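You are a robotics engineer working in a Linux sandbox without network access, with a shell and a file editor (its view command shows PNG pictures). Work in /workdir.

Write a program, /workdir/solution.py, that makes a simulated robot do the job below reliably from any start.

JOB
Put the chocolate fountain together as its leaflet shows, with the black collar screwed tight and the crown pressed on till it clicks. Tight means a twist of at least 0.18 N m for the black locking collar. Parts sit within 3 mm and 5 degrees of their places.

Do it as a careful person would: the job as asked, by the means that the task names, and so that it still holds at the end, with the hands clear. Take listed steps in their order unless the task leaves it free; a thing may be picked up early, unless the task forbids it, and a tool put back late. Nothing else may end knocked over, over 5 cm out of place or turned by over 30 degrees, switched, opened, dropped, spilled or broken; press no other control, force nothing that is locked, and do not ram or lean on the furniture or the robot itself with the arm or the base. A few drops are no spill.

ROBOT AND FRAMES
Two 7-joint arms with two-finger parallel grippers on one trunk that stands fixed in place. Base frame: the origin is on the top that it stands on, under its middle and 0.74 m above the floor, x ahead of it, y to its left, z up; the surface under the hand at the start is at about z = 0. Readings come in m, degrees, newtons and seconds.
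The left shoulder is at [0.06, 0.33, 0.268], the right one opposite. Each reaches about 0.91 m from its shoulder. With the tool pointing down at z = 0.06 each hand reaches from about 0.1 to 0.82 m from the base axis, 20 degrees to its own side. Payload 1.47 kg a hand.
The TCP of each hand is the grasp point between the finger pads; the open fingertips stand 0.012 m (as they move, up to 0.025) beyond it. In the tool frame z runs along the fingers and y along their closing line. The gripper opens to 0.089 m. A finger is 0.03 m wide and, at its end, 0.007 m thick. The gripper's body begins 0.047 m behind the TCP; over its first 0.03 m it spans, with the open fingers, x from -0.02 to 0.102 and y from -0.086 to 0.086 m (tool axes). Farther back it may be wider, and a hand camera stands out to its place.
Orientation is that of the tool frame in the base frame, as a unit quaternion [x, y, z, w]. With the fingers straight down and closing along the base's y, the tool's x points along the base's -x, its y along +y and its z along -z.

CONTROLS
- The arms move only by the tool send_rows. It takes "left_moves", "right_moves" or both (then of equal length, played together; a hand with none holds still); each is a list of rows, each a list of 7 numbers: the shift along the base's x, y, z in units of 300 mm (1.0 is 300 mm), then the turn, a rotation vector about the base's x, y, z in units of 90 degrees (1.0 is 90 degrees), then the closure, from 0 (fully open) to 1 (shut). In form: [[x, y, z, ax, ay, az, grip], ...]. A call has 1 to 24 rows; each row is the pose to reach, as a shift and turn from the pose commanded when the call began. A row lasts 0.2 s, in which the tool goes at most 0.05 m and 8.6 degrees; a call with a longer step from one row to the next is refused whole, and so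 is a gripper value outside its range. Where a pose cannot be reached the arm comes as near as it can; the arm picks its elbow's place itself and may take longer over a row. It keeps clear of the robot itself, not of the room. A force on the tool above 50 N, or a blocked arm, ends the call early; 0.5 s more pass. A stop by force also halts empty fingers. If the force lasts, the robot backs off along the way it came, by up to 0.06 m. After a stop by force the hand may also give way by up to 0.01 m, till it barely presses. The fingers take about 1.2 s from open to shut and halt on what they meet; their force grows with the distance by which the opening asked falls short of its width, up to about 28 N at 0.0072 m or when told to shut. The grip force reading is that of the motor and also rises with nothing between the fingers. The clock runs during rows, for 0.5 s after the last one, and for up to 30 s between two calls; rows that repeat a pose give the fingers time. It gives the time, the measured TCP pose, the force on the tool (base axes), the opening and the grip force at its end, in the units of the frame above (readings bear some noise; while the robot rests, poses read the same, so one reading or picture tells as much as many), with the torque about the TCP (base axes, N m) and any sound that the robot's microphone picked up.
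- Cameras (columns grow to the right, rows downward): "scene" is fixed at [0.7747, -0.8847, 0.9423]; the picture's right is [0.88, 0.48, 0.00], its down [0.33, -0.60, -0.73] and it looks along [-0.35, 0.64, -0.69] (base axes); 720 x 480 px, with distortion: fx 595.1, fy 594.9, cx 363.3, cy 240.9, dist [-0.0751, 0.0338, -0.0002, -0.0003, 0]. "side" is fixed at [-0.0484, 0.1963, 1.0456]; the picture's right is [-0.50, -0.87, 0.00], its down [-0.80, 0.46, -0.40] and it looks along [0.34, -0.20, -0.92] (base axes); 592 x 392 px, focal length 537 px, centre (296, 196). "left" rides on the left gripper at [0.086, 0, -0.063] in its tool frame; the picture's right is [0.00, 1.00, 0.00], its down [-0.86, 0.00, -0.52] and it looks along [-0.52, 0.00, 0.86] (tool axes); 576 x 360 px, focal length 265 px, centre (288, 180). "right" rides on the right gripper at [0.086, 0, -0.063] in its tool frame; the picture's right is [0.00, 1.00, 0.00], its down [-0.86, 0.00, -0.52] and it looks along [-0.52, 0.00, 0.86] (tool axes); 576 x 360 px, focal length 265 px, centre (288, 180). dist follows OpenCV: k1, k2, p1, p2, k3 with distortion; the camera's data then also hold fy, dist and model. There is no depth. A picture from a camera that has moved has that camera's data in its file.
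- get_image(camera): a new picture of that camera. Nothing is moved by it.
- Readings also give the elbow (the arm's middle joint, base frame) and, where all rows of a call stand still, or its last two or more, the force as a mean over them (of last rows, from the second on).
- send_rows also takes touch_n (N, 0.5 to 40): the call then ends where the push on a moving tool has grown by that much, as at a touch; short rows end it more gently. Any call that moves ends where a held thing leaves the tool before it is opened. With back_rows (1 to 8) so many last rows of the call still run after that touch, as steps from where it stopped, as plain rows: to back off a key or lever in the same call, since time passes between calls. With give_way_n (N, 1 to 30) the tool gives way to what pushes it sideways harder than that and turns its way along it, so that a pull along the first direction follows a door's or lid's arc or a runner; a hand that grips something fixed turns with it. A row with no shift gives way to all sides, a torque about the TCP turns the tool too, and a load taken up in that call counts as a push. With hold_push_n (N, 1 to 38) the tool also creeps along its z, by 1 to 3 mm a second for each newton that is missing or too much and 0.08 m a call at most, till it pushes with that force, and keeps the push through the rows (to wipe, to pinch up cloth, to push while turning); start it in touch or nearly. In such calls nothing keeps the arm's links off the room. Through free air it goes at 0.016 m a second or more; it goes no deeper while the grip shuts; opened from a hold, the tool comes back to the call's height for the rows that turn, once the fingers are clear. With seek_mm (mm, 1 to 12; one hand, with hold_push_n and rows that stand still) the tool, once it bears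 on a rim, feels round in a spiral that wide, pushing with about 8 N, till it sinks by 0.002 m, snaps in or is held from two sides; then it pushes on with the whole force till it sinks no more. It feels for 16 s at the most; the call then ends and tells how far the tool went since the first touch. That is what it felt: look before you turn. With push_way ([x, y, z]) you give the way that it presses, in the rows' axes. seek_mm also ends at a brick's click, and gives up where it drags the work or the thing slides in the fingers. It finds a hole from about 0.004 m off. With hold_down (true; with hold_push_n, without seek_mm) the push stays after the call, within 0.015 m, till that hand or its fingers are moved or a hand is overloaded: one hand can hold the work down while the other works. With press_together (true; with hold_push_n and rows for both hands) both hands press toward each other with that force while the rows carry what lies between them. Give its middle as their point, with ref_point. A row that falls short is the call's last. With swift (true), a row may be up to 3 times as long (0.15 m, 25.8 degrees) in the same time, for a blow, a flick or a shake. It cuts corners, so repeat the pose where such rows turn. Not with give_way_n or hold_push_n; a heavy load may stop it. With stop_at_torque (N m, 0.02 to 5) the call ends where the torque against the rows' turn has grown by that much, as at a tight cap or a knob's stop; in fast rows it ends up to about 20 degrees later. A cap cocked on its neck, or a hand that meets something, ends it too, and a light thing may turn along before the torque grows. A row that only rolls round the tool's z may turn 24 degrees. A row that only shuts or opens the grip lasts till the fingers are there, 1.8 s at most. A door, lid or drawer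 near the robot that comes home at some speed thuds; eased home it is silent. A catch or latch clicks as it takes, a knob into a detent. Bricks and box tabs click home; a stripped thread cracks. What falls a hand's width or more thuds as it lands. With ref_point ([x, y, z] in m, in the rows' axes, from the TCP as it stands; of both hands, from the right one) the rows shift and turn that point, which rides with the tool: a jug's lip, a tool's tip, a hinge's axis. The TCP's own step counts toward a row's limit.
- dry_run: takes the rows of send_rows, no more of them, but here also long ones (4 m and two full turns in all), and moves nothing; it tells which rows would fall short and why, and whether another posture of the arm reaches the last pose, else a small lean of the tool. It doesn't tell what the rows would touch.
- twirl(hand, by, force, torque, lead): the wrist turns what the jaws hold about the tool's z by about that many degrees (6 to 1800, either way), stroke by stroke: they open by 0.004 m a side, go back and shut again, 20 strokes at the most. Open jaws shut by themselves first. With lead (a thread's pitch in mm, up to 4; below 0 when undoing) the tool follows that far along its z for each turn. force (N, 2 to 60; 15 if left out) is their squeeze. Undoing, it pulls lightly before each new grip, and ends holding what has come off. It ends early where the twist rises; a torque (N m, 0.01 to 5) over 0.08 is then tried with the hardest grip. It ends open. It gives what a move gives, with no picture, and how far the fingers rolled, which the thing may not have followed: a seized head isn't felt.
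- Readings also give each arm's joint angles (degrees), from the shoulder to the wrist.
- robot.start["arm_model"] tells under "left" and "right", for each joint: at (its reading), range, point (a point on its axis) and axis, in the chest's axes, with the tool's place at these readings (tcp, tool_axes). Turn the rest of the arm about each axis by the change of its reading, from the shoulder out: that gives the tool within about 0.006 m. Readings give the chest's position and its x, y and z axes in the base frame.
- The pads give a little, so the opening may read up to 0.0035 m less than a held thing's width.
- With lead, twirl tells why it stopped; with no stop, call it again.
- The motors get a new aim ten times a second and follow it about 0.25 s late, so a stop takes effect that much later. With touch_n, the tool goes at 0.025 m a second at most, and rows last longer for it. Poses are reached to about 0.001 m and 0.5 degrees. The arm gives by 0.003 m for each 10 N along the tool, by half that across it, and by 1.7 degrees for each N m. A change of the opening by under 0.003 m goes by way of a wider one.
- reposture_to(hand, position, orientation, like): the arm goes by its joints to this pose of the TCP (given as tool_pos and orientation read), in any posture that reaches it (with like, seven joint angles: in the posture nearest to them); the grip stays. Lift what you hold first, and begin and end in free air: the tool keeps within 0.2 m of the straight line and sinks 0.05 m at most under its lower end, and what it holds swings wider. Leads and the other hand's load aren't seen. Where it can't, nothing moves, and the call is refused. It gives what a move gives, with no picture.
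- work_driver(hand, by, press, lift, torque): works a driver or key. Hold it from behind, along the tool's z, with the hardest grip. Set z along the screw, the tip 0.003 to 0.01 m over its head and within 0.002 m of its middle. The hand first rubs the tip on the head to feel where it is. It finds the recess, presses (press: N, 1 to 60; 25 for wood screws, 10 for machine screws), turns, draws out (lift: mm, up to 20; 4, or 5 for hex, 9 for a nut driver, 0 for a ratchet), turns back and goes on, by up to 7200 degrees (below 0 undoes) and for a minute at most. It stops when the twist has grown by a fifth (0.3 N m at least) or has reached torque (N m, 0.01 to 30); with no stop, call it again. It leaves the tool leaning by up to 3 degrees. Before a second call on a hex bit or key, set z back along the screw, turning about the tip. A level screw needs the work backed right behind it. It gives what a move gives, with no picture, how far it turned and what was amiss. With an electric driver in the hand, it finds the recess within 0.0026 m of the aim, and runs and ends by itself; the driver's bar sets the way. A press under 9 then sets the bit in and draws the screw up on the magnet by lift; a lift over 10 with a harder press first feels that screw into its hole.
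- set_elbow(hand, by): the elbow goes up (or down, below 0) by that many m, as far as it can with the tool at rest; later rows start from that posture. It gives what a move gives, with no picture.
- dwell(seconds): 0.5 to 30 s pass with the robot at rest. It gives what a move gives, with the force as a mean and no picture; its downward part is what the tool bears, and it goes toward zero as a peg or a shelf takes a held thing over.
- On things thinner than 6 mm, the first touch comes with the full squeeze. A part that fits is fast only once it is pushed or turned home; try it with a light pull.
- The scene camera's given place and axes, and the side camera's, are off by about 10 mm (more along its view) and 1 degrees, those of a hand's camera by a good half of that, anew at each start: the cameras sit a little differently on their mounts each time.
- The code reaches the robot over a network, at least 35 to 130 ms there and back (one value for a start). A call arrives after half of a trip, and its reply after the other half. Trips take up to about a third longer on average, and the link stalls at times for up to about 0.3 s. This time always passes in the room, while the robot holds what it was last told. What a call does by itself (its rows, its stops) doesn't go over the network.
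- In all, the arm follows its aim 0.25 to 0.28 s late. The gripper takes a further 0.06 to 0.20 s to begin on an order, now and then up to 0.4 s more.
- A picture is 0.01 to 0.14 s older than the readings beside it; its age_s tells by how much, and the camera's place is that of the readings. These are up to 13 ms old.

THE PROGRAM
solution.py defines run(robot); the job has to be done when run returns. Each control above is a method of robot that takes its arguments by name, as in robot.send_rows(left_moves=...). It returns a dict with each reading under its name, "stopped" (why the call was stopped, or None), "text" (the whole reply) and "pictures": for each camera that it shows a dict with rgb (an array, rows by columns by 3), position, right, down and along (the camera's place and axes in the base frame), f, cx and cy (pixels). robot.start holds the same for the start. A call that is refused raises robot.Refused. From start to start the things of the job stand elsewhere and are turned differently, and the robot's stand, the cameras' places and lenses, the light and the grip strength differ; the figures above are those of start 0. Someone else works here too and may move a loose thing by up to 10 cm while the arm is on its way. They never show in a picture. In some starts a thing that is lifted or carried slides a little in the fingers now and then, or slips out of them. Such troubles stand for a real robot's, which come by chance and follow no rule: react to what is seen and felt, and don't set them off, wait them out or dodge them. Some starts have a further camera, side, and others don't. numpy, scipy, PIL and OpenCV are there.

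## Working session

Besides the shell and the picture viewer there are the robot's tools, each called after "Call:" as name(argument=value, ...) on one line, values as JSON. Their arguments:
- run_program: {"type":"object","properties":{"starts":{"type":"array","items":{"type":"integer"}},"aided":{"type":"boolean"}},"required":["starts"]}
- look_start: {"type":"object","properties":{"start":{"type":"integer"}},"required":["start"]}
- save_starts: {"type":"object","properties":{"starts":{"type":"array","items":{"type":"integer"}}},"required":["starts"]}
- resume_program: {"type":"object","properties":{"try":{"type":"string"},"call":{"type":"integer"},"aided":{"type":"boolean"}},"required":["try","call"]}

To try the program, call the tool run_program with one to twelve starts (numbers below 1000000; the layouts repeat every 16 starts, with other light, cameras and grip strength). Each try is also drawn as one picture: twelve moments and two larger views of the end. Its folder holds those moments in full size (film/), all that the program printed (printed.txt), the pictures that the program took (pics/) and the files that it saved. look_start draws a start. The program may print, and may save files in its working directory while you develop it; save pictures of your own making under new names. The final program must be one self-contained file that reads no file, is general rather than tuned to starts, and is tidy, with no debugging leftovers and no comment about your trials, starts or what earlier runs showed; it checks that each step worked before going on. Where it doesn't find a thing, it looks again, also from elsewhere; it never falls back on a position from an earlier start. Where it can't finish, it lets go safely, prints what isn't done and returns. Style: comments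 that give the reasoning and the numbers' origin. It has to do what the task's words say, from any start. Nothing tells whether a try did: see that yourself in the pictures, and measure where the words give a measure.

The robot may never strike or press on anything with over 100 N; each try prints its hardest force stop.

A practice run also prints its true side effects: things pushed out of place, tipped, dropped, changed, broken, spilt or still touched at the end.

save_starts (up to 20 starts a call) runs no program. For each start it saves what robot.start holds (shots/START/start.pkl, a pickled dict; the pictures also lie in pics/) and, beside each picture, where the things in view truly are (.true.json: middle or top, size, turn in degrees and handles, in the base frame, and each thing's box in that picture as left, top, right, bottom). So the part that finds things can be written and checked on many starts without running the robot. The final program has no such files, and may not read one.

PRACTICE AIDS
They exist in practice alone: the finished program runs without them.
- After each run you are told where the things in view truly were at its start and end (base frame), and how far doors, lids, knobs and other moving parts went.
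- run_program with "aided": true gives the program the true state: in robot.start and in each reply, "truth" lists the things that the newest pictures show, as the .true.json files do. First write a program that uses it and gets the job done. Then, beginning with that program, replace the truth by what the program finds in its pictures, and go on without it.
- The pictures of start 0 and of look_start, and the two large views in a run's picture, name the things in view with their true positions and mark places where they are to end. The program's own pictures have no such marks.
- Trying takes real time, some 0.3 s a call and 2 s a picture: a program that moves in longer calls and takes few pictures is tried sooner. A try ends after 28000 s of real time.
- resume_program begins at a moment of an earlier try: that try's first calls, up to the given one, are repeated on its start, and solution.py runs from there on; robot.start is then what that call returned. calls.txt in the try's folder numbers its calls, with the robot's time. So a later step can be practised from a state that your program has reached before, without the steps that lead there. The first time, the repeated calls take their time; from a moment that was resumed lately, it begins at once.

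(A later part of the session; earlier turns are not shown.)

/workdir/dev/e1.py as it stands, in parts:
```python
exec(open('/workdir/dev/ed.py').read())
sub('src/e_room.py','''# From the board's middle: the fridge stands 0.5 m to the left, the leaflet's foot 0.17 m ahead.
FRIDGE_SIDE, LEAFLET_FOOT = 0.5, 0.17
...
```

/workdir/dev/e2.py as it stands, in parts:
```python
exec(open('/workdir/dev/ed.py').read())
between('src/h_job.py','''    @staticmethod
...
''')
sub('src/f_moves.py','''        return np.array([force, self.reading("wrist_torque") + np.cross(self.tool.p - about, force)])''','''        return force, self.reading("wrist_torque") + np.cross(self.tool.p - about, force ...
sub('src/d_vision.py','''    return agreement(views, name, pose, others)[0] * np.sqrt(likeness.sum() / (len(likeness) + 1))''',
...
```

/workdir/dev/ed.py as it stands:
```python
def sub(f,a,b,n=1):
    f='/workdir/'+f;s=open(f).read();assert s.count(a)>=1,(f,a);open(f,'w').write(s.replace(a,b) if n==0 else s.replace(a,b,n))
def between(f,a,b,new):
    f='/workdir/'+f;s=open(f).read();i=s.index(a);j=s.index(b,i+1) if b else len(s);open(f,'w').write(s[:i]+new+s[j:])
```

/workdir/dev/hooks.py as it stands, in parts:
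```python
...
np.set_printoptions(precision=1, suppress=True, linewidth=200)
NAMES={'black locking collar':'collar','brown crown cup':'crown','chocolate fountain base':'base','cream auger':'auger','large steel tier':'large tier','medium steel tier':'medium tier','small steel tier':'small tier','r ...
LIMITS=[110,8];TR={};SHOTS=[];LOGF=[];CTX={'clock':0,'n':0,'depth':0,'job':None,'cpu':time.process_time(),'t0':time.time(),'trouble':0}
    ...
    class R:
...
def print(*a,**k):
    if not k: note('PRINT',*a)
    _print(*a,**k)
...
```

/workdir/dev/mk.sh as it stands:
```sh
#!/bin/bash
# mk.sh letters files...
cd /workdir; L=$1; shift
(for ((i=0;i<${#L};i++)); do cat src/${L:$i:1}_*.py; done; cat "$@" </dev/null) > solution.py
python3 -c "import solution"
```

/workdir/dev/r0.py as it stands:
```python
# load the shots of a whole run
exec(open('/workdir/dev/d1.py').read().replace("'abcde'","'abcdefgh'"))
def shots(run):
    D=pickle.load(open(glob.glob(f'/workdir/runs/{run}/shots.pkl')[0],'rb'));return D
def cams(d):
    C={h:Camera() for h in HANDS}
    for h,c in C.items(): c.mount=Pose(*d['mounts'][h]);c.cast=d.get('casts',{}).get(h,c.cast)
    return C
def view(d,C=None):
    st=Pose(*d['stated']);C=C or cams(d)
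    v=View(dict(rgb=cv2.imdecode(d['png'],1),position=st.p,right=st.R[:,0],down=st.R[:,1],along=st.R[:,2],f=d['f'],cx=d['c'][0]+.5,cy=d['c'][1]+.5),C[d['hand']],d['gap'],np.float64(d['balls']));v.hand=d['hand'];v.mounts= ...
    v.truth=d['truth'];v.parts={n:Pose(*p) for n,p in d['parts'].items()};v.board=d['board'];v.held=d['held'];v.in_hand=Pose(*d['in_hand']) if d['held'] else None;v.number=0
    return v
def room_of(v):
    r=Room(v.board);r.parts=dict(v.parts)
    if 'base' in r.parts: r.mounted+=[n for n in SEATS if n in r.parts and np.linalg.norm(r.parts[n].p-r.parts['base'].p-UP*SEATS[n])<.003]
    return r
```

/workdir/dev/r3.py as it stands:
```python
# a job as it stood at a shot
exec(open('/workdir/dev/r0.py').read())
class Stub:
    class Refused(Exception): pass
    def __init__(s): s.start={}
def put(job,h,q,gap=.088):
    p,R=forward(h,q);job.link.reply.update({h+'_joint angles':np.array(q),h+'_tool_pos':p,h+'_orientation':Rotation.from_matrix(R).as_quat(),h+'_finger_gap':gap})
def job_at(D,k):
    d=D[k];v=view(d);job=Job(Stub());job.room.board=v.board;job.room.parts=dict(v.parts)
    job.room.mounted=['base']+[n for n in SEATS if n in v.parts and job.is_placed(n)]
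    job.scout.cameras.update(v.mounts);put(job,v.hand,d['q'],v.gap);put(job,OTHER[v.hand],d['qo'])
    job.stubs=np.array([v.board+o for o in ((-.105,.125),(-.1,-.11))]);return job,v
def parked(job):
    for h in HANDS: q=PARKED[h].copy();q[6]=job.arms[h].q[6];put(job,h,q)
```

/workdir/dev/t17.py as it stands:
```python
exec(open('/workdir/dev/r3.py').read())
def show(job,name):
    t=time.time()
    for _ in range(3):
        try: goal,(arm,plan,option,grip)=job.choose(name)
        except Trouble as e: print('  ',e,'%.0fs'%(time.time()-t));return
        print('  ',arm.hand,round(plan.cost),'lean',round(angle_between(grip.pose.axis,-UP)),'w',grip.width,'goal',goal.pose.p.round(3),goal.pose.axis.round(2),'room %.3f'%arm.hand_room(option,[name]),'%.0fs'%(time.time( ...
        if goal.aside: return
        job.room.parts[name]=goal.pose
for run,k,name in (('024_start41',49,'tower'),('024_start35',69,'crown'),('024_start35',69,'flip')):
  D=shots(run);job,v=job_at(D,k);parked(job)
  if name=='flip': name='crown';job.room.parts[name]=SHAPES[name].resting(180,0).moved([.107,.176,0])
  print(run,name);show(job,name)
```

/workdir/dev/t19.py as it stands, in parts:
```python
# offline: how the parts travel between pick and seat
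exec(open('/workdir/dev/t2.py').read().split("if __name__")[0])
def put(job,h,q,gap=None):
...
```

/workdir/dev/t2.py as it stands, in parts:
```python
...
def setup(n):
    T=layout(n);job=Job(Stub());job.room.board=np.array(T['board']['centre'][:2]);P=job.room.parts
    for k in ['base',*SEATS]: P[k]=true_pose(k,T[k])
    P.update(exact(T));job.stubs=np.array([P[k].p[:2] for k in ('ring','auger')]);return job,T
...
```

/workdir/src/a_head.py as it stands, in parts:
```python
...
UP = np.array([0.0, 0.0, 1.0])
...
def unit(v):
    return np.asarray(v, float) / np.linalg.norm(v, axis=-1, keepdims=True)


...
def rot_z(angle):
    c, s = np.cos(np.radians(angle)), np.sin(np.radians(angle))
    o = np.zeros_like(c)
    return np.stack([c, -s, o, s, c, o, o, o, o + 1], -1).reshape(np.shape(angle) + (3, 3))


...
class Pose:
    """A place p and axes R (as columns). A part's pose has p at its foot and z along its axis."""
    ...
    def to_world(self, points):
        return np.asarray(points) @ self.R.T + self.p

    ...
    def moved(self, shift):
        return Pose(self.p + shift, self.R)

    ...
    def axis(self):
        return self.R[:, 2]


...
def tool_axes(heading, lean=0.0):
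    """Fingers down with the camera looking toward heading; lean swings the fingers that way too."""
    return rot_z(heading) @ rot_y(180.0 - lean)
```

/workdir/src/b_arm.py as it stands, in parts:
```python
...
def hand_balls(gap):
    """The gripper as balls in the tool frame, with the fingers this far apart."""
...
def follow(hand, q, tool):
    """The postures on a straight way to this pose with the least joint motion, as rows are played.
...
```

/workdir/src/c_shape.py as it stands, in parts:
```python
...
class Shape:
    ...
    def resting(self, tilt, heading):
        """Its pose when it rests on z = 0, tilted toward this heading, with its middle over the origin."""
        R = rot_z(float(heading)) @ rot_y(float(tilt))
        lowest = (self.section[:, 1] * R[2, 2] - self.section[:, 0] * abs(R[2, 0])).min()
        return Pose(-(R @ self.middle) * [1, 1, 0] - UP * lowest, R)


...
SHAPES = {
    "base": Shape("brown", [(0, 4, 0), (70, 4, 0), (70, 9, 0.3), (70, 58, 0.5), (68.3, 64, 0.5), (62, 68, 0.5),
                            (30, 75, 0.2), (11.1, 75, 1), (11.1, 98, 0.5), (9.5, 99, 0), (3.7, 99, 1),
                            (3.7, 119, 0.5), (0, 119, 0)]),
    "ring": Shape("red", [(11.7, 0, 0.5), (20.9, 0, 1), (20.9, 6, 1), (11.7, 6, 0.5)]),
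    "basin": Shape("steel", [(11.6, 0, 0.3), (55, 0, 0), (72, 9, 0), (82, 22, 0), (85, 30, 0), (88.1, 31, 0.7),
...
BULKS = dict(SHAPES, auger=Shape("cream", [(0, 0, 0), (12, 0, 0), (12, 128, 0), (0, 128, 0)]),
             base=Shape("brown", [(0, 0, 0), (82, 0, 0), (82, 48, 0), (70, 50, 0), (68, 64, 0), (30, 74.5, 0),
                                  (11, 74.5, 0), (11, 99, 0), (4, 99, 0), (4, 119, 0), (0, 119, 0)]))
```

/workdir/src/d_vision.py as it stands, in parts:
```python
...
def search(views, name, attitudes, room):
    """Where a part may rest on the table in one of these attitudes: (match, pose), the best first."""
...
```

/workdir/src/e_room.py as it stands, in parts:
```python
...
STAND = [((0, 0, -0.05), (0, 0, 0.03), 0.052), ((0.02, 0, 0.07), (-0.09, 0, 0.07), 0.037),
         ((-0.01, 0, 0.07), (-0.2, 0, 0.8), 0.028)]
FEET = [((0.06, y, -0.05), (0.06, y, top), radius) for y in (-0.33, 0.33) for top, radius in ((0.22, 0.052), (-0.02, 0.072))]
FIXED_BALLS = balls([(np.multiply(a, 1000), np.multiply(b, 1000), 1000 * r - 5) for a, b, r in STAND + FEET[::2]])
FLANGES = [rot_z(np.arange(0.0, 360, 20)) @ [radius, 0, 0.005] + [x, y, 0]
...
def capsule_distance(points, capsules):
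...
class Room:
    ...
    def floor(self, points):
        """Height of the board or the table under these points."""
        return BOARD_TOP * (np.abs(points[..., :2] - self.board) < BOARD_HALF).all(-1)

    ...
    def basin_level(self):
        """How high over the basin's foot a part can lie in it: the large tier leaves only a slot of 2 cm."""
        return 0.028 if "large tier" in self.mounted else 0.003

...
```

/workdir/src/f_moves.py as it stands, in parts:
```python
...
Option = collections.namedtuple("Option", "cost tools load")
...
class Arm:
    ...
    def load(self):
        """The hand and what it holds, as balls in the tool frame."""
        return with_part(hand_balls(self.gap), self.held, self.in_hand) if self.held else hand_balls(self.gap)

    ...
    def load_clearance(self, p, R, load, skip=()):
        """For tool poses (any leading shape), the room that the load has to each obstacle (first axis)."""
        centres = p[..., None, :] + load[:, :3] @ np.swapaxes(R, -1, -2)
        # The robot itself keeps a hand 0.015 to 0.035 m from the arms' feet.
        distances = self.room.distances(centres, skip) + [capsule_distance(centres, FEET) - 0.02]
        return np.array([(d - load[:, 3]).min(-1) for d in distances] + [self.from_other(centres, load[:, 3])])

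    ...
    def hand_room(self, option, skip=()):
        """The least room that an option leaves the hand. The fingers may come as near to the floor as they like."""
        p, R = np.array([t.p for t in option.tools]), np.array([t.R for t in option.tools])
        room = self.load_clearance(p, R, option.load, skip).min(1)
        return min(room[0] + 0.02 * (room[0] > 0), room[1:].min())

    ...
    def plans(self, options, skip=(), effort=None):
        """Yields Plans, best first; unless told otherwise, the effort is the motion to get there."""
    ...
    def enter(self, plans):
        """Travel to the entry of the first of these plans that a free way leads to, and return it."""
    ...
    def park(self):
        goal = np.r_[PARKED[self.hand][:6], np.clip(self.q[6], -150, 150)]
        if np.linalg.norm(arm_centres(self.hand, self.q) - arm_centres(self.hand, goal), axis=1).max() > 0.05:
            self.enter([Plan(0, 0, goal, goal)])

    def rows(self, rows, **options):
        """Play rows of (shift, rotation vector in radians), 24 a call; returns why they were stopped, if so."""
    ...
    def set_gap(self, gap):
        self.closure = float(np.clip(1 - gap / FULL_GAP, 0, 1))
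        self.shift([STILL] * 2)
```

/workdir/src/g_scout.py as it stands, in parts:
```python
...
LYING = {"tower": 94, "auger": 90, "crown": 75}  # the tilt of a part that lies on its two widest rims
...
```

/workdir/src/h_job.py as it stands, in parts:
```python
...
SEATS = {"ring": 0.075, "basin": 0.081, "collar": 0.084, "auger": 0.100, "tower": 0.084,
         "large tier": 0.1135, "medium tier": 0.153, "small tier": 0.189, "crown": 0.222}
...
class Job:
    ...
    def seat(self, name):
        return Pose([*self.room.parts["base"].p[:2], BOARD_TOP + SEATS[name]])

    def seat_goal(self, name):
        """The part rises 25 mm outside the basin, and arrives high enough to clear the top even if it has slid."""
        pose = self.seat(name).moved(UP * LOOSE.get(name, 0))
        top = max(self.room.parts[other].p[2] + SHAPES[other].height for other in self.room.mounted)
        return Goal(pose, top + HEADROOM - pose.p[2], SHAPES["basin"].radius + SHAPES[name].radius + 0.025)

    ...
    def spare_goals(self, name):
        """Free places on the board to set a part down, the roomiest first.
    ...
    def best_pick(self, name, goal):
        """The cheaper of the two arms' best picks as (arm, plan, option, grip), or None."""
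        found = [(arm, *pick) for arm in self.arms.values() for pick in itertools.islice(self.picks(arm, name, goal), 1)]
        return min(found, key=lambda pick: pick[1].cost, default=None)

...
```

```bash
cd /workdir; cat > dev/t28.py <<'E'
exec(open('/workdir/dev/r3.py').read())
import re
for run in sys.argv[1:]:
  D=pickle.load(open(f'/workdir/runs/{run}/dry.pkl','rb'));rows=[]
  for d in D:
    m=re.search(r"row 3: the arm would meet the robot's body; short by ([\d.]+) m and ([\d.]+)",d['text'])
    if not m or 'row 1' in d['text'] or 'row 2' in d['text'] or float(m.group(2))>0.5: continue
    A=Pose(*d['A']);P=Pose(d['B']+unit(A.p-d['B'])*float(m.group(1)),A.R);H=hand_balls(d['gap']);c=P.to_world(H[:,:3])
    dist=np.hypot(*(c[:,:2]-d['aim']).T)-H[:,3];k=dist.argmin()
    rows.append((d['aim'],tuple(np.round(H[k]*1000*[1,np.sign(H[k,1]) or 1,1,1])),round(dist[k]*1000),round(c[k,2]*1000)))
  G=collections.defaultdict(list)
  for a,b,c,z in rows: G[(a[1]!=0,tuple(map(int,b)))].append((z,c))
  for k in sorted(G): print(k,' '.join('%d@%d'%(c,z) for z,c in sorted(G[k])[:18]))
E
python3 dev/t28.py 021_start0
```

```text
(False, (-45, 0, -108, 21)) 19@106 33@106 24@131 10@171 17@171
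(False, (-45, 0, -92, 21)) 16@127 6@152 23@152 31@152
(False, (-12, 28, 19, 4)) 52@25 55@30 55@30 56@30 57@30 57@30 57@30 58@30 54@50 54@50 55@50 56@50 47@55 49@55 50@55 34@90 37@90 32@95
(False, (-12, 48, 9, 4)) 55@34 40@63 26@99 24@103
(False, (-10, 31, 6, 6)) 37@103
(False, (0, 10, -130, 41)) 24@148 34@148 13@152 2@173 11@173 39@190 60@192 -5@213
(False, (0, 22, -95, 33)) 40@130 19@142 5@167 20@195
(False, (0, 66, -53, 12)) 30@81 38@81 28@88 33@88 36@88 23@97 26@97 43@97 18@106 21@106 44@106 22@113 25@113 8@146
(False, (0, 75, -58, 12)) 33@118
(False, (0, 81, -65, 12)) 26@81 27@91 30@91 7@146 18@165
(False, (94, 0, -83, 21)) 3@143
(True, (-45, 0, -92, 21)) 68@127
(True, (-12, 28, 19, 4)) 74@25 75@25 74@30 75@30 78@30 79@30 80@30 86@50 73@55 78@55 79@55 84@55 84@55 84@55 85@55 86@55 86@55 88@55
(True, (-12, 48, 9, 4)) 69@34 79@34 68@38 75@38 76@38 86@38 80@63 82@63 84@63 87@63 63@103 63@103 66@103 68@103 71@103 72@103 74@103 76@103
(True, (-10, 31, 6, 6)) 73@60
(True, (0, 10, -130, 41)) 116@148
(True, (0, 66, -53, 12)) 74@72 66@81 72@81 76@81 78@81 82@81 77@97 62@106 67@106 69@106 70@106 84@106 71@113 68@146 72@153
(True, (0, 81, -65, 12)) 69@116 71@116 63@125 59@156
(True, (12, 48, 9, 4)) 82@59
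(True, (94, 0, -83, 21)) 67@118 69@143 69@143 67@154 79@179 64@183 72@219
```

```bash
cd /workdir; cat > dev/e6.py <<'E'

import pickle,re
def run(robot):
    job=Job(robot);job.room.unknown=.17;job.room.board=np.array([.375,0]);out=[];f=open('log.txt','w');rng=np.random.default_rng(0)
    for hand,places in (('right',[((.27,.2,.25),(.06,.33)),((.27,-.2,.25),(.06,-.33)),((.27,-.05,.25),(0,0))]),):
        arm=job.arms[hand];arm.other.park()
        for place,aim in places:
            arm.enter(arm.plans([Option(0,[Pose(place,tool_axes(h,30))],arm.load()) for h in (150.,180.,210.)]))
            for gap in (.043,.07):
                arm.set_gap(gap);T0=arm.read_tool;n=0;H=hand_balls(gap)
                for k in range(3000):
                    b=rng.uniform(-110,110);lean=rng.choice([0.,15.,30.,45.,60.,-30.]);R=tool_axes(b+180*(lean>=0)+rng.uniform(-40,40),lean)
                    z=rng.choice([.003,.003,.012,.03])-((H[:,:3]@R.T)[:,2]-H[:,3]).min()
                    way=rot_z(b)[:,0];A=Pose(np.r_[aim,z]+way*.19,R);U=Pose([*A.p[:2],.2],R)
                    if A.p[0]<.02 or np.linalg.norm(A.p-T0.p)>.4: continue
                    w=follow(hand,arm.q,U);w=None if w is None else follow(hand,w[-1],A)
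                    if w is None or (capsule_distance(A.to_world(H[:,:3]),FEET+STAND)-H[:,3]).min()<.035 or follow(hand,w[-1],Pose(A.p-way*.09,R)) is None: continue
                    d=np.arange(0,.19,.001);c=[(capsule_distance(A.moved(-way*x).to_world(H[:,:3]),FEET+STAND)-H[:,3]).min() for x in d]
                    x0=d[np.argmax(np.array(c)<.045)];P=[A.moved(-way*(x0+.003*i)) for i in range(20)]
                    tw=Rotation.from_matrix(R@T0.R.T).as_rotvec()/(np.pi/2)
                    r=robot.dry_run(**{hand+'_moves':[[*(t.p-T0.p)/.3,*tw,arm.closure] for t in [U,A]+P]})
                    out.append(dict(gap=gap,P=[p.p for p in [U,A]+P],R=R,text=r['text'],q=w[-1],aim=aim,lean=lean,b=b));n+=1
                    if n<3: print(r['text'],file=f,flush=True)
                    if n>=(90 if gap<.06 else 30): break
    pickle.dump(out,open('dry.pkl','wb'))
E
dev/mk.sh abcdefgh dev/e6.py
```

```text
(no output)
```

Call:
run_program(starts=[0])

```text
start 0: the program ran to its end; ended at 102 s after 377 calls; force stops 0; side effects: none; picture: runs/027_start0/film.png
truly, at the start (base frame, m): red sealing ring middle [0.27, 0.127, 0.019], turned -90.0 degrees; steel chocolate basin middle [0.43, 0.202, 0.026], turned -90.0 degrees; cream auger middle [0.275, -0.108, 0.073], turned -90.0 degrees; stepped steel tower middle [0.075, -0.118, 0.021], turned 91.0 degrees; large steel tier middle [0.45, -0.173, 0.025], turned -90.0 degrees; medium steel tier middle [0.445, -0.326, 0.024], turned -90.0 degrees; small steel tier middle [0.3, -0.313, 0.023], turned -90.0 degrees; black locking collar middle [0.195, 0.092, 0.012], turned 161.0 degrees; brown crown cup middle [0.231, 0.368, 0.021], turned -109.0 degrees; chocolate fountain base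 middle [0.38, 0.002, 0.069], turned -90.0 degrees; chocolate fountain leaflet middle [0.644, 0.002, 0.133], turned -90.0 degrees; teal fountain board middle [0.375, 0.002, 0.011], turned -90.0 degrees
truly, at the end (base frame, m): red sealing ring middle [0.27, 0.127, 0.019], turned -90.0 degrees; steel chocolate basin middle [0.43, 0.202, 0.026], turned -90.0 degrees; cream auger middle [0.275, -0.108, 0.073], turned -90.0 degrees; stepped steel tower middle [0.075, -0.118, 0.021], turned 91.0 degrees; large steel tier middle [0.45, -0.173, 0.025], turned -90.0 degrees; medium steel tier middle [0.445, -0.326, 0.024], turned -90.0 degrees; small steel tier middle [0.3, -0.313, 0.023], turned -90.0 degrees; black locking collar middle [0.195, 0.092, 0.012], turned 161.0 degrees; brown crown cup middle [0.231, 0.368, 0.021], turned -109.0 degrees; chocolate fountain base middle [0.38, 0.002, 0.069], turned -90.0 degrees; teal fountain board middle [0.375, 0.002, 0.011], turned -90.0 degrees; chocolate fountain leaflet middle [0.644, 0.002, 0.133], turned -90.0 degrees; white baking board middle [0.205, 0.002, -0.184], turned -90.0 degrees
```

```bash
cd /workdir; dev/mk.sh abcdefgh dev/hooks.py; cut -c1-400 runs/027_start0/log.txt | head -4; cat > dev/t29.py <<'E'
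exec(open('/workdir/dev/r3.py').read())
import re
D=pickle.load(open(f'/workdir/runs/027_start0/dry.pkl','rb'));rows=[]
for d in D:
    m=re.findall(r"row (\d+): the arm would meet the ([a-z' ]+); short by ([\d.]+) m and ([\d.]+)",d['text'])
    if not m or int(m[0][0])<4 or 'body' not in m[0][1]: continue
    i=int(m[0][0])-1;way=unit(d['P'][2]-d['P'][5]);P=Pose(d['P'][i]+way*float(m[0][2]),d['R']);H=hand_balls(d['gap']);c=P.to_world(H[:,:3])
    dist=np.hypot(*(c[:,:2]-d['aim']).T)-H[:,3];k=dist.argmin();d['stop']=P
    fb=(capsule_distance(c,FEET+STAND)-H[:,3])
    rows.append((d['aim'],d['lean'],round(fb.min()*1000),tuple(np.int32(np.round(H[fb.argmin()]*1000))),round(c[fb.argmin(),2]*1000),round(dist[k]*1000),round(d['b'])))
G=collections.defaultdict(list)
for a,l,f,b,z,r,bb in rows: G[(a[1]!=0,l)].append((z,f,r,int(b[0]),int(b[2])))
for k in sorted(G): print(k,' '.join('%d@z%d(r%d,%d,%d)'%(f,z,r,x,t) for z,f,r,x,t in sorted(G[k])[::max(1,len(G[k])//14)]))
pickle.dump([dict(d,stop=(d['stop'].p,d['stop'].R)) for d in D if 'stop' in d],open('/workdir/dev/stops.pkl','wb'))
E
python3 dev/t29.py
```

```text
right hand would fall short: row 14, 15, 16, 17, 18, 19, 20, 21, 22 (row 14: the arm would meet the other arm; short by 0.004 m and 0.0 degrees; no clear posture reaches the last pose from here; it does with the tool turned by [6.0, 14.0, 0.0] degrees about the base axes)
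right hand would fall short: row 18, 19, 20, 21, 22 (row 18: the arm would meet the robot's body; short by 0.005 m and 0.0 degrees; no clear posture reaches the last pose from here)
right hand would fall short: row 13, 14, 15, 16, 17, 18, 19, 20, 21, 22 (row 13: the arm would meet the other arm; short by 0.003 m and 0.0 degrees; no clear posture reaches the last pose from here; it does with the tool turned by [13.0, 8.0, 0.0] degrees about the base axes)
right hand would fall short: row 14, 15, 16, 17, 18, 19, 20, 21, 22 (row 14: the arm would meet the robot's body; short by 0.004 m and 0.0 degrees; no clear posture reaches the last pose from here)
(False, np.float64(0.0)) -3@z67(r26,-10,-13) -3@z67(r32,-10,-13) -1@z67(r34,-10,-19) 0@z67(r32,-10,-13) -6@z90(r38,0,-69) -2@z146(r10,-45,-92)
(False, np.float64(15.0)) -3@z13(r31,-12,20) -3@z13(r39,-12,15) -3@z13(r39,-12,20) -2@z13(r29,-12,20) -2@z13(r31,-12,20) -2@z13(r33,-12,20) -2@z13(r42,-12,20) -2@z13(r43,-12,20) -2@z13(r45,-12,20) -2@z13(r45,-12,20) -1@z13(r46,-12,20) -1@z22(r41,-12,15) 0@z22(r31,-12,20) 0@z22(r32,-12,20) 1@z22(r29,-12,20) 3@z40(r37,-12,20) 3@z40(r44,-12,20) 3@z40(r45,-12,15) 4@z40(r31,-12,20) 4@z40(r35,-12,20)
(False, np.float64(30.0)) -4@z19(r48,-12,20) -3@z19(r49,-12,15) -3@z19(r49,-12,15) -3@z19(r49,-12,15) -3@z19(r49,-12,20) -3@z19(r49,-12,20) -3@z19(r49,-12,20) -3@z19(r49,-12,20) -2@z19(r50,-12,20) -2@z19(r50,-12,20) 2@z28(r54,-12,15) 2@z28(r54,-12,20) 3@z28(r55,-12,15) 3@z28(r55,-12,20) 3@z28(r55,-12,20) 3@z28(r55,-12,20) 5@z46(r55,-12,20) 5@z46(r55,-12,20) 5@z46(r55,-12,20) 5@z46(r56,-12,20) 6@z46(r55,-12,20) 6@z46(r55,-12,20)
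(False, np.float64(45.0)) 1@z26(r53,-12,20) 1@z26(r53,-12,20) 2@z26(r54,-12,20) 2@z26(r54,-12,20) 2@z26(r54,-12,20) 2@z26(r54,-12,20) 2@z26(r54,-12,20) 2@z26(r54,-12,20) 2@z26(r54,-12,20) 3@z30(r55,-12,15) 4@z30(r56,-12,15) 4@z30(r56,-12,15) 4@z30(r56,-12,15) 4@z30(r56,-12,15) 4@z35(r55,-12,20) 4@z35(r56,-12,20) 5@z35(r56,-12,20) 4@z39(r56,-12,15) -3@z53(r50,-12,20) -2@z53(r52,-12,20) 2@z57(r47,-12,15)
(False, np.float64(60.0)) -6@z65(r47,-12,20) -3@z65(r47,-12,20) -2@z65(r45,-12,20)
(True, np.float64(-30.0)) 2@z145(r54,94,-83) 4@z145(r56,94,-83) 1@z149(r53,94,-83) 2@z149(r54,94,-83) 2@z149(r54,94,-83) 3@z149(r55,94,-83) 16@z149(r68,94,-83) 14@z154(r66,94,-83) 8@z158(r60,94,-83) 13@z158(r65,94,-83) 17@z158(r69,94,-83) 4@z176(r56,94,-83) 8@z176(r60,94,-83) 16@z176(r68,94,-83) 19@z176(r71,94,-83)
(True, np.float64(0.0)) 15@z113(r67,-45,-92) 13@z119(r65,-45,-92) 16@z122(r68,-45,-92) 16@z128(r68,-45,-92) 9@z140(r61,-45,-92) 12@z140(r64,-45,-92) 14@z140(r66,-45,-92) 14@z140(r66,-45,-92) 14@z140(r66,-45,-92) 15@z140(r67,-45,-92) 16@z140(r68,-45,-92) 8@z146(r60,-45,-92) 9@z146(r61,-45,-92) 11@z146(r63,-45,-92) 19@z146(r71,-45,-92) 19@z146(r71,-45,-92)
(True, np.float64(15.0)) 4@z13(r66,-12,20) 6@z13(r67,-12,15) 13@z13(r74,-12,20) 13@z13(r79,-12,15) 16@z22(r72,-12,15) 17@z22(r72,-12,20) 18@z22(r79,-12,15) 6@z125(r58,-45,-92) 11@z125(r63,-45,-92) 17@z125(r69,-45,-92) 5@z130(r57,-45,-92) 5@z130(r57,-45,-92) 11@z134(r63,-45,-92) 2@z139(r54,-45,-92) 6@z139(r58,-45,-92) 7@z139(r59,-45,-92) 9@z139(r61,-45,-92) 12@z139(r64,-45,-92) 15@z139(r67,-45,-92) 16@z139(r68,-45,-92) 9@z157(r61,-45,-92) 11@z157(r63,-45,-92) 13@z157(r65,-45,-92) 15@z157(r67,-45,-92) 24@z157(r76,-45,-92) 25@z157(r77,-45,-92)
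(True, np.float64(30.0)) 5@z19(r67,-12,20) 7@z19(r69,-12,20) 7@z19(r69,-12,20) 8@z19(r70,-12,20) 8@z19(r70,-12,20) 10@z19(r72,-12,20) 12@z19(r75,-12,20) 13@z28(r71,-12,20) 16@z28(r74,-12,15) 21@z28(r81,-12,20) 22@z28(r82,-12,20) 16@z46(r68,-12,20) 18@z46(r70,-12,20) 22@z46(r74,-12,20) 25@z46(r77,-12,20) 28@z46(r80,-12,15) 30@z46(r82,-12,20) 30@z46(r82,-12,20) 31@z46(r83,-12,20) 33@z46(r85,-12,20) 33@z46(r85,-12,20)
(True, np.float64(45.0)) 15@z26(r74,-12,20) 15@z26(r74,-12,20) 18@z26(r78,-12,20) 19@z30(r76,-12,15) 21@z30(r79,-12,15) 24@z35(r79,-12,20) 24@z35(r80,-12,20) 27@z35(r83,-12,20) 28@z35(r84,-12,20) 28@z35(r84,-12,20) 30@z39(r84,-12,15) 21@z53(r73,-12,20) 26@z53(r78,-12,20) 34@z53(r86,-12,20)
(True, np.float64(60.0)) 20@z65(r72,-12,20) 26@z65(r78,-12,20) 29@z65(r81,-12,20) 31@z65(r83,-12,20) 32@z65(r84,-12,20) 34@z65(r86,-12,20) 35@z65(r87,-12,20) 29@z67(r81,-12,15) 33@z67(r85,-12,15) 26@z74(r78,-12,20) 33@z74(r85,-12,20) 31@z76(r83,-12,15) 26@z92(r78,-12,20) 31@z92(r83,-12,20) 20@z94(r72,-12,15)
```

```bash
cd /workdir; cat > dev/t30.py <<'E'
exec(open('/workdir/dev/r3.py').read())
import re
S=pickle.load(open('/workdir/dev/stops.pkl','rb'))
for d in pickle.load(open(f'/workdir/runs/021_start0/dry.pkl','rb')):
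    m=re.search(r"row 3: the arm would meet the robot's body; short by ([\d.]+) m and ([\d.]+)",d['text'])
    if m and 'row 1' not in d['text'] and 'row 2' not in d['text'] and float(m.group(2))<.5:
        A=Pose(*d['A']);S.append(dict(d,stop=(d['B']+unit(A.p-d['B'])*float(m.group(1)),A.R),old=1))
im=np.full((700,1400,3),255,np.uint8)
for d in S:
    if d['aim'][1]==0: continue
    P=Pose(*d['stop']);H=hand_balls(d['gap']);c=P.to_world(H[:,:3])-[*d['aim'],0];dist=np.hypot(c[:,0],c[:,1])-H[:,3];k=dist.argmin()
    p=unit(c[k,:2])*dist[k];z=c[k,2];col=(0,0,255) if z<.025 else (0,160,0) if z<.06 else (255,0,0) if z<.11 else (0,0,0)
    o=np.array([250+700*(d['aim'][1]<0),350]);cv2.circle(im,tuple(np.int32(o+p*[3500,-3500])),4,col,-1 if H[k,2]>0 else 1)
for x in (250,950):
    for r in (52,68): cv2.circle(im,(x,350),int(r*3.5),(200,200,200),1)
cv2.imwrite('/workdir/dev/v.png',im)
E
python3 dev/t30.py
```

```text
(no output)
```

View /workdir/dev/v.png

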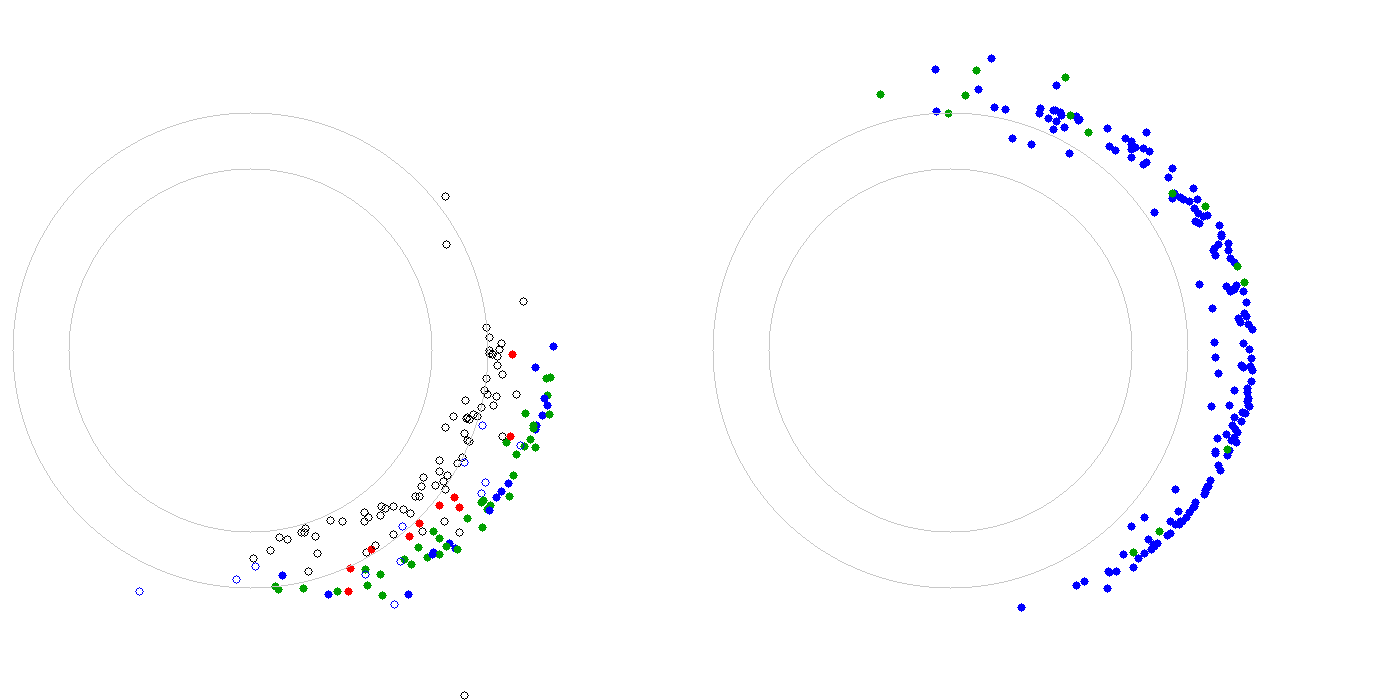

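```bash
cd /workdir; cat >> dev/t30.py <<'E'
from scipy.optimize import least_squares
F=[d for d in S if d['aim'][1]!=0];C=[]
for d in F:
    P=Pose(*d['stop']);H=hand_balls(d['gap']);C.append((P.to_world(H[:,:3])*[1,np.sign(d['aim'][1]),1],H))
def clear(x,c,H):
    d=capsule_distance(c,[((x[0],x[1],x[2]),(x[0]+x[5],x[1]+x[6],.2),x[3])])-H[:,3]+x[4]*(H[:,3]>.01);return d
r=least_squares(lambda x:np.array([clear(x,*c).min() for c in C]),[.072,.333,.05,.073,.012,0,0],loss='soft_l1',f_scale=.002,x_scale=.01)
np.set_printoptions(precision=1,suppress=True);print(r.x*1000);e=r.fun*1000;big=np.array([H[clear(r.x,c,H).argmin(),3]>.01 for c,H in C])
for b in (0,1): print(b,(big==b).sum(),np.percentile(e[big==b],[0,2,10,50,90,98,100]))
for x in ([.072,.332,.055,.074,.008,0,0],[.073,.33,.055,.073,.008,0,0]):
  e=np.array([clear(x,*c).min() for c in C])*1000
  for b in (0,1): print(b,np.percentile(e[big==b],[0,2,10,50,90,98,100]))
M=[(Pose(*d['stop']).to_world(hand_balls(d['gap'])[:,:3]),hand_balls(d['gap'])) for d in S if d['aim'][1]==0]
print(np.percentile([1000*(capsule_distance(c,STAND)-H[:,3]).min() for c,H in M],[0,2,10,50,90,98,100]))
E
python3 dev/t30.py
```

```text
[ 77.5 329.2  57.   69.4   5.6 -21.7  16.6]
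0 253 [-7.6 -5.5 -1.6  0.1  1.5  3.9  4.8]
1 67 [-5.8 -5.1 -3.2 -0.3  4.4 15.7 45.6]
0 [-12.2 -11.3  -5.2  -1.5   0.9   2.3   5.4]
1 [-16.1 -15.  -13.2  -9.3   2.5  13.5  46.1]
0 [-13.3 -11.8  -5.5  -1.4   0.5   1.5   4.3]
1 [-16.8 -15.9 -14.3  -9.7   1.4  13.2  44.8]
[-27.8 -20.6 -12.1  -0.2   4.9   9.9  30.5]
```

```bash
cd /workdir; cat dev/t2.py dev/lay.py; grep -h "MOVED" runs/02[0-6]*/log.txt | grep -v "collar \[0.3.*0.1\]" | awk '{$1="";$2="";print}' | cut -c1-100 | sort | uniq | head -0; grep -h -B1 -A6 "not where it was\|closed to\|lies otherwise" runs/02[0236]*/log.txt | grep "PRINT\|confirm\|MOVED" | cut -c1-150 | head -40
```

```text
# offline: plans for all parts from the true layouts
exec(open('/workdir/dev/d1.py').read().replace("'abcde'","'abcdefgh'"))
class Stub:
    class Refused(Exception): pass
    def __init__(s):
        s.start={}
        for h in HANDS:
            q=PARKED[h].copy();q[6]=-140;p,R=forward(h,q);s.start.update({h+'_joint angles':q,h+'_tool_pos':p,h+'_orientation':Rotation.from_matrix(R).as_quat(),h+'_finger_gap':.088})
def setup(n):
    T=layout(n);job=Job(Stub());job.room.board=np.array(T['board']['centre'][:2]);P=job.room.parts
    for k in ['base',*SEATS]: P[k]=true_pose(k,T[k])
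    P.update(exact(T));job.stubs=np.array([P[k].p[:2] for k in ('ring','auger')]);return job,T
if __name__=='__main__':
  for n in map(int,sys.argv[1:]):
    job,T=setup(n);out=[];t0=time.time()
    for name in SEATS:
        t=time.time()
        try:
            goal,(arm,plan,option,grip)=job.choose(name)
            out.append('%s %s%.0f l%.0f w%.0f%s%s %.0fs'%(name[:3],arm.hand[0],plan.cost,angle_between(grip.pose.axis,-UP),grip.width*1000,'n'*int(grip.opening-grip.width<.01),'' if goal.aside else ' STAGE',time.time()-t))
        except Trouble as e: out.append(name+' FAIL')
        job.room.parts[name]=job.seat(name);job.room.mounted.append(name)
    print(n,' | '.join(out),flush=True)
import json
def layout(n):
    T={}
    for f in glob.glob(f'/workdir/shots/{n}/pics/*.true.json'):
        T.update(things(json.load(open(f))))
    return T
def true_pose(n,t):
    c=np.array(t['centre']);h=SHAPES[n].height
    if n=='base': c=c+[.005,0,0];c[2]=.009;return Pose(c)
    if n=='tower' and t['tilt']>45:
        y=t['yaw']-90 if t['yaw']>0 else t['yaw']+90
        R=rot_z(float(y))@rot_y(-float(t['tilt']))
    else: R=rot_y(-float(t['tilt']))
    return Pose(c-R[:,2]*h/2,R)
 254  498    confirm collar #23 True m 0.59 views 1 at [162.8 369.3  21. ] tilt 12.1 ERR [-0.2  0.3  4. ] dt 12
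 254  498    PRINT While fitting the collar: the collar lies otherwise than it seemed.
 382  618    confirm tower #26 True m 0.46 views 4 at [ 32.2 -65.7  21.9] tilt 92.7 ERR [6.2 5.3 0.9] dt -1
 382  618    PRINT While fitting the tower: the tower lies otherwise than it seemed.
 399  640    confirm tower #27 True m 0.60 views 4 at [ 26.7 -70.4  20.3] tilt 93.5 ERR [ 0.7  0.6 -0.7] dt -1
 399  640    PRINT While fitting the tower: the tower lies otherwise than it seemed.
 422  673    confirm tower #28 True m 0.55 views 4 at [ 25.2 -70.3  22.5] tilt 92.5 ERR [-0.8  0.7  1.5] dt -1
 177  299    confirm collar #18 True m 0.63 views 4 at [143.4  46.4   7.5] tilt 0.0 ERR [ 0.4  0.4 -0.5] dt 0
 177  299    PRINT While fitting the collar: the collar lies otherwise than it seemed.
 192  319    confirm collar #19 True m 0.59 views 4 at [143.2  46.2   7.5] tilt 0.0 ERR [ 0.2  0.2 -0.5] dt 0
 148  270    confirm basin #15 False m 0.15 views 3 at [380.3 252.   25.3] tilt 0.0 ERR [  3.3 -71.   -0.7] dt 0
 148  270    PRINT While fitting the basin: the basin is not where it was.
 165  295        confirm basin #18 True m 0.68 views 3 at [377.2 323.3  25.3] tilt 0.0 ERR [ 0.2  0.3 -0.7] dt 0
 177  310    confirm basin #19 True m 0.63 views 4 at [377.2 323.3  25.3] tilt 0.0 ERR [ 0.2  0.3 -0.7] dt 0
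 624 1235    confirm tower #51 True m 0.58 views 4 at [  33.7 -141.    19.5] tilt 94.1 ERR [ 0.7  0.  -1.5] dt 0
 624 1235    PRINT While fitting the tower: the tower lies otherwise than it seemed.
 646 1275    confirm tower #52 True m 0.60 views 4 at [  33.9 -140.9   19.5] tilt 94.2 ERR [ 0.9  0.1 -1.5] dt 0
 646 1275    PRINT While fitting the tower: the tower lies otherwise than it seemed.
 666 1315    confirm tower #53 True m 0.60 views 4 at [  33.9 -140.8   19.5] tilt 94.1 ERR [ 0.9  0.2 -1.5] dt 0
 666 1315    PRINT While fitting the tower: the tower lies otherwise than it seemed.
 499  877    confirm medium tier #34 True m 0.64 views 4 at [ 153.5 -197.2   21.5] tilt 8.3 ERR [ 0.5 -0.2 -1.5] dt -1
 499  877    PRINT While fitting the medium tier: the medium tier lies otherwise than it seemed.
 508  890    confirm medium tier #35 True m 0.62 views 4 at [ 153.3 -197.6   21.5] tilt 8.3 ERR [ 0.3 -0.6 -1.5] dt -1
 141  259    confirm basin #15 False m 0.16 views 3 at [430.7 202.5  25.3] tilt 0.0 ERR [-18.3 -64.5  -0.7] dt 0
 141  259    PRINT While fitting the basin: the basin is not where it was.
 155  280        confirm basin #18 True m 0.86 views 3 at [449.3 267.5  25.3] tilt 0.0 ERR [ 0.3  0.5 -0.7] dt 0
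 371  631    confirm auger #27 False m 0.39 views 3 at [ 275.2 -108.    72.7] tilt 0.5 ERR [ 0.2  0.  -0.3] dt 0
 371  631    PRINT While fitting the auger: the auger is not where it was.
 592  987    confirm crown #41 False m 0.41 views 3 at [125.6 156.6  10.6] tilt 0.6 ERR [-0.4 -0.4 -1.4] dt 1
 592  987    PRINT While fitting the crown: the crown is not where it was.
 612 1012        confirm crown #44 True m 0.46 views 3 at [126.  157.2  12. ] tilt 0.0 ERR [-0.   0.2  0. ] dt 0
 628 1033    confirm crown #45 True m 0.43 views 4 at [125.8 156.6  12. ] tilt 0.0 ERR [-0.2 -0.4  0. ] dt 0
 634 1040    PRINT While fitting the crown: the fingers closed to 0 mm on the crown.
 656 1073        confirm crown #48 True m 0.46 views 3 at [162.6  76.7  12. ] tilt 0.0 ERR [-0.4  0.7  0. ] dt 0
 177  391    confirm collar #19 True m 0.71 views 4 at [200.1 392.9  12.1] tilt 20.9 ERR [ 0.1 -0.1 -0.9] dt -0
 183  401    PRINT While fitting the collar: the fingers closed to 0 mm on the collar.
 201  441        confirm collar #22 True m 0.58 views 3 at [149.8 358.7   7.5] tilt 0.0 ERR [-0.2 -0.3 -0.5] dt 0
 206  533    PRINT While fitting the collar: neither arm can take the collar from where it lies.
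```

```bash
cd /workdir; python3 - <<'E'
exec(open('/workdir/dev/ed.py').read())
sub('src/e_room.py','''FIXED_BALLS =''','''# Round the feet, the robot itself keeps the hands out of these; dry_run shows it to within 2 mm.
KEEP_OUT = [((0.077, 0.329 * side, 0.057), (0.06, 0.34 * side, 0.2), 0.07) for side in (1, -1)]
FIXED_BALLS =''')
sub('src/f_moves.py','''        # The robot itself keeps a hand 0.015 to 0.035 m from the arms' feet.
        distances = self.room.distances(centres, skip) + [capsule_distance(centres, FEET) - 0.02]
''','''        distances = self.room.distances(centres, skip) + [capsule_distance(centres, FEET + KEEP_OUT)]
''')
E
dev/mk.sh abcdefgh dev/hooks.py
cat > dev/t31.py <<'E'
# offline: can each part be taken after someone moved it by 5 to 10 cm?   t31.py seed count [names]
__name__='x';exec(open('/workdir/dev/t2.py').read())
def displaced(seed,names):
    rng=np.random.default_rng(seed);n=int(rng.integers(16));job,T=setup(n);name=names[rng.integers(len(names))];room=job.room
    for k in SEATS:
        if k==name: break
        room.parts[k]=job.seat(k);room.mounted.append(k)
    p0=room.parts[name]
    for _ in range(200):
        s=rot_z(rng.uniform(0,360))[:,0]*rng.uniform(.05,.1);m=p0.to_world(SHAPES[name].middle)+s
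        tilt=LYING[name] if abs(p0.axis[2])<.5 else 0;p=SHAPES[name].resting(tilt,np.degrees(np.arctan2(p0.axis[1],p0.axis[0]))).moved(m*[1,1,0])
        c=p.to_world(BULKS[name].cover[:,:3]);low=c[c[:,2]<.009];p=p.moved(UP*room.floor(low).max());c=p.to_world(BULKS[name].cover[:,:3])
        if room.floor(m)<room.floor(low).max(): continue
        if min(np.min(room.distances(c,[name])[1:]),capsule_distance(c,FEET).min())<.003 or abs(m[1]-room.board[1])>.42: continue
        if np.linalg.norm(c[:,None,:2]-job.stubs,axis=-1).min()<.014: continue
        room.parts[name]=p;return job,name,n
    return None,name,n
if len(sys.argv)>2 and sys.argv[1].isdigit():
  names=sys.argv[3].split(',') if len(sys.argv)>3 else ['collar','collar','crown','crown','tower','tower','small tier','medium tier','large tier','basin']
  names=[x.replace('_',' ') for x in names]
  for seed in range(int(sys.argv[1]),int(sys.argv[1])+int(sys.argv[2])):
    job,name,n=displaced(seed,names)
    if job is None: continue
    t=time.time();m=(job.room.parts[name].to_world(SHAPES[name].middle)*1000).round();goal=job.seat_goal(name)
    pick=job.best_pick(name,goal);r='direct'
    if not pick:
        r='NONE'
        for spare in job.spare_goals(name)[:18:6]:
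            pick=job.best_pick(name,spare)
            if pick: r='stage';break
    print(seed,n,name,m,'board',job.room.board.round(3),r,pick and '%s %.0f room %.3f'%(pick[0].hand,pick[1].cost,pick[0].hand_room(pick[2],[name])),'%.0fs'%(time.time()-t),flush=True)
E
python3 - <<'E'
import sys;sys.argv=['x']
exec(open('/workdir/dev/t17.py').read().split('for run,k')[0])
D=shots('026_start56');job,v=job_at(D,23);parked(job);job.room.parts['collar']=Pose([.1497,.3588,0]);show(job,'collar')
E
timeout 500 dev/par.sh dev/t31.py "0 110" "1000 110" > /tmp/o.txt; cat /tmp/a.txt /tmp/b.txt > /tmp/o.txt; grep -c direct /tmp/o.txt; grep -v direct /tmp/o.txt
```

```text
   neither arm can take the collar from where it lies 82s
204
1 7 tower [ 118. -190.   21.] board [0.38 0.  ] stage left 121 room 0.023 12s
19 9 tower [  91. -205.   21.] board [0.38 0.  ] stage left 135 room 0.019 13s
33 14 tower [ -54. -181.   21.] board [0.33 0.05] stage left 224 room 0.026 11s
45 14 tower [ -54. -157.   21.] board [0.33 0.05] stage left 160 room 0.015 10s
63 7 tower [ 124. -175.   21.] board [0.38 0.  ] stage left 111 room 0.016 14s
67 12 tower [131. -19.  21.] board [0.38 0.  ] stage left 108 room 0.023 12s
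68 7 tower [  -5. -242.   21.] board [0.38 0.  ] NONE None 18s
89 13 tower [  32. -238.   21.] board [0.38 0.  ] NONE None 21s
95 7 tower [ 116. -204.   21.] board [0.38 0.  ] stage left 120 room 0.018 12s
109 8 tower [ 119. -236.   21.] board [0.38 0.05] stage left 166 room 0.007 9s
1018 14 tower [ -57. -115.   21.] board [0.33 0.05] stage left 395 room 0.000 11s
1081 9 tower [  84. -209.   21.] board [0.38 0.  ] stage left 365 room 0.016 12s
1083 8 tower [  92. -211.   21.] board [0.38 0.05] stage left 130 room 0.016 13s
1095 0 tower [ 128. -176.   21.] board [0.38 0.  ] stage left 109 room 0.016 13s
1097 1 tower [-36. -78.  21.] board [0.33 0.05] NONE None 17s
1098 8 tower [  3. -95.  21.] board [0.38 0.05] stage left 144 room 0.021 14s
```

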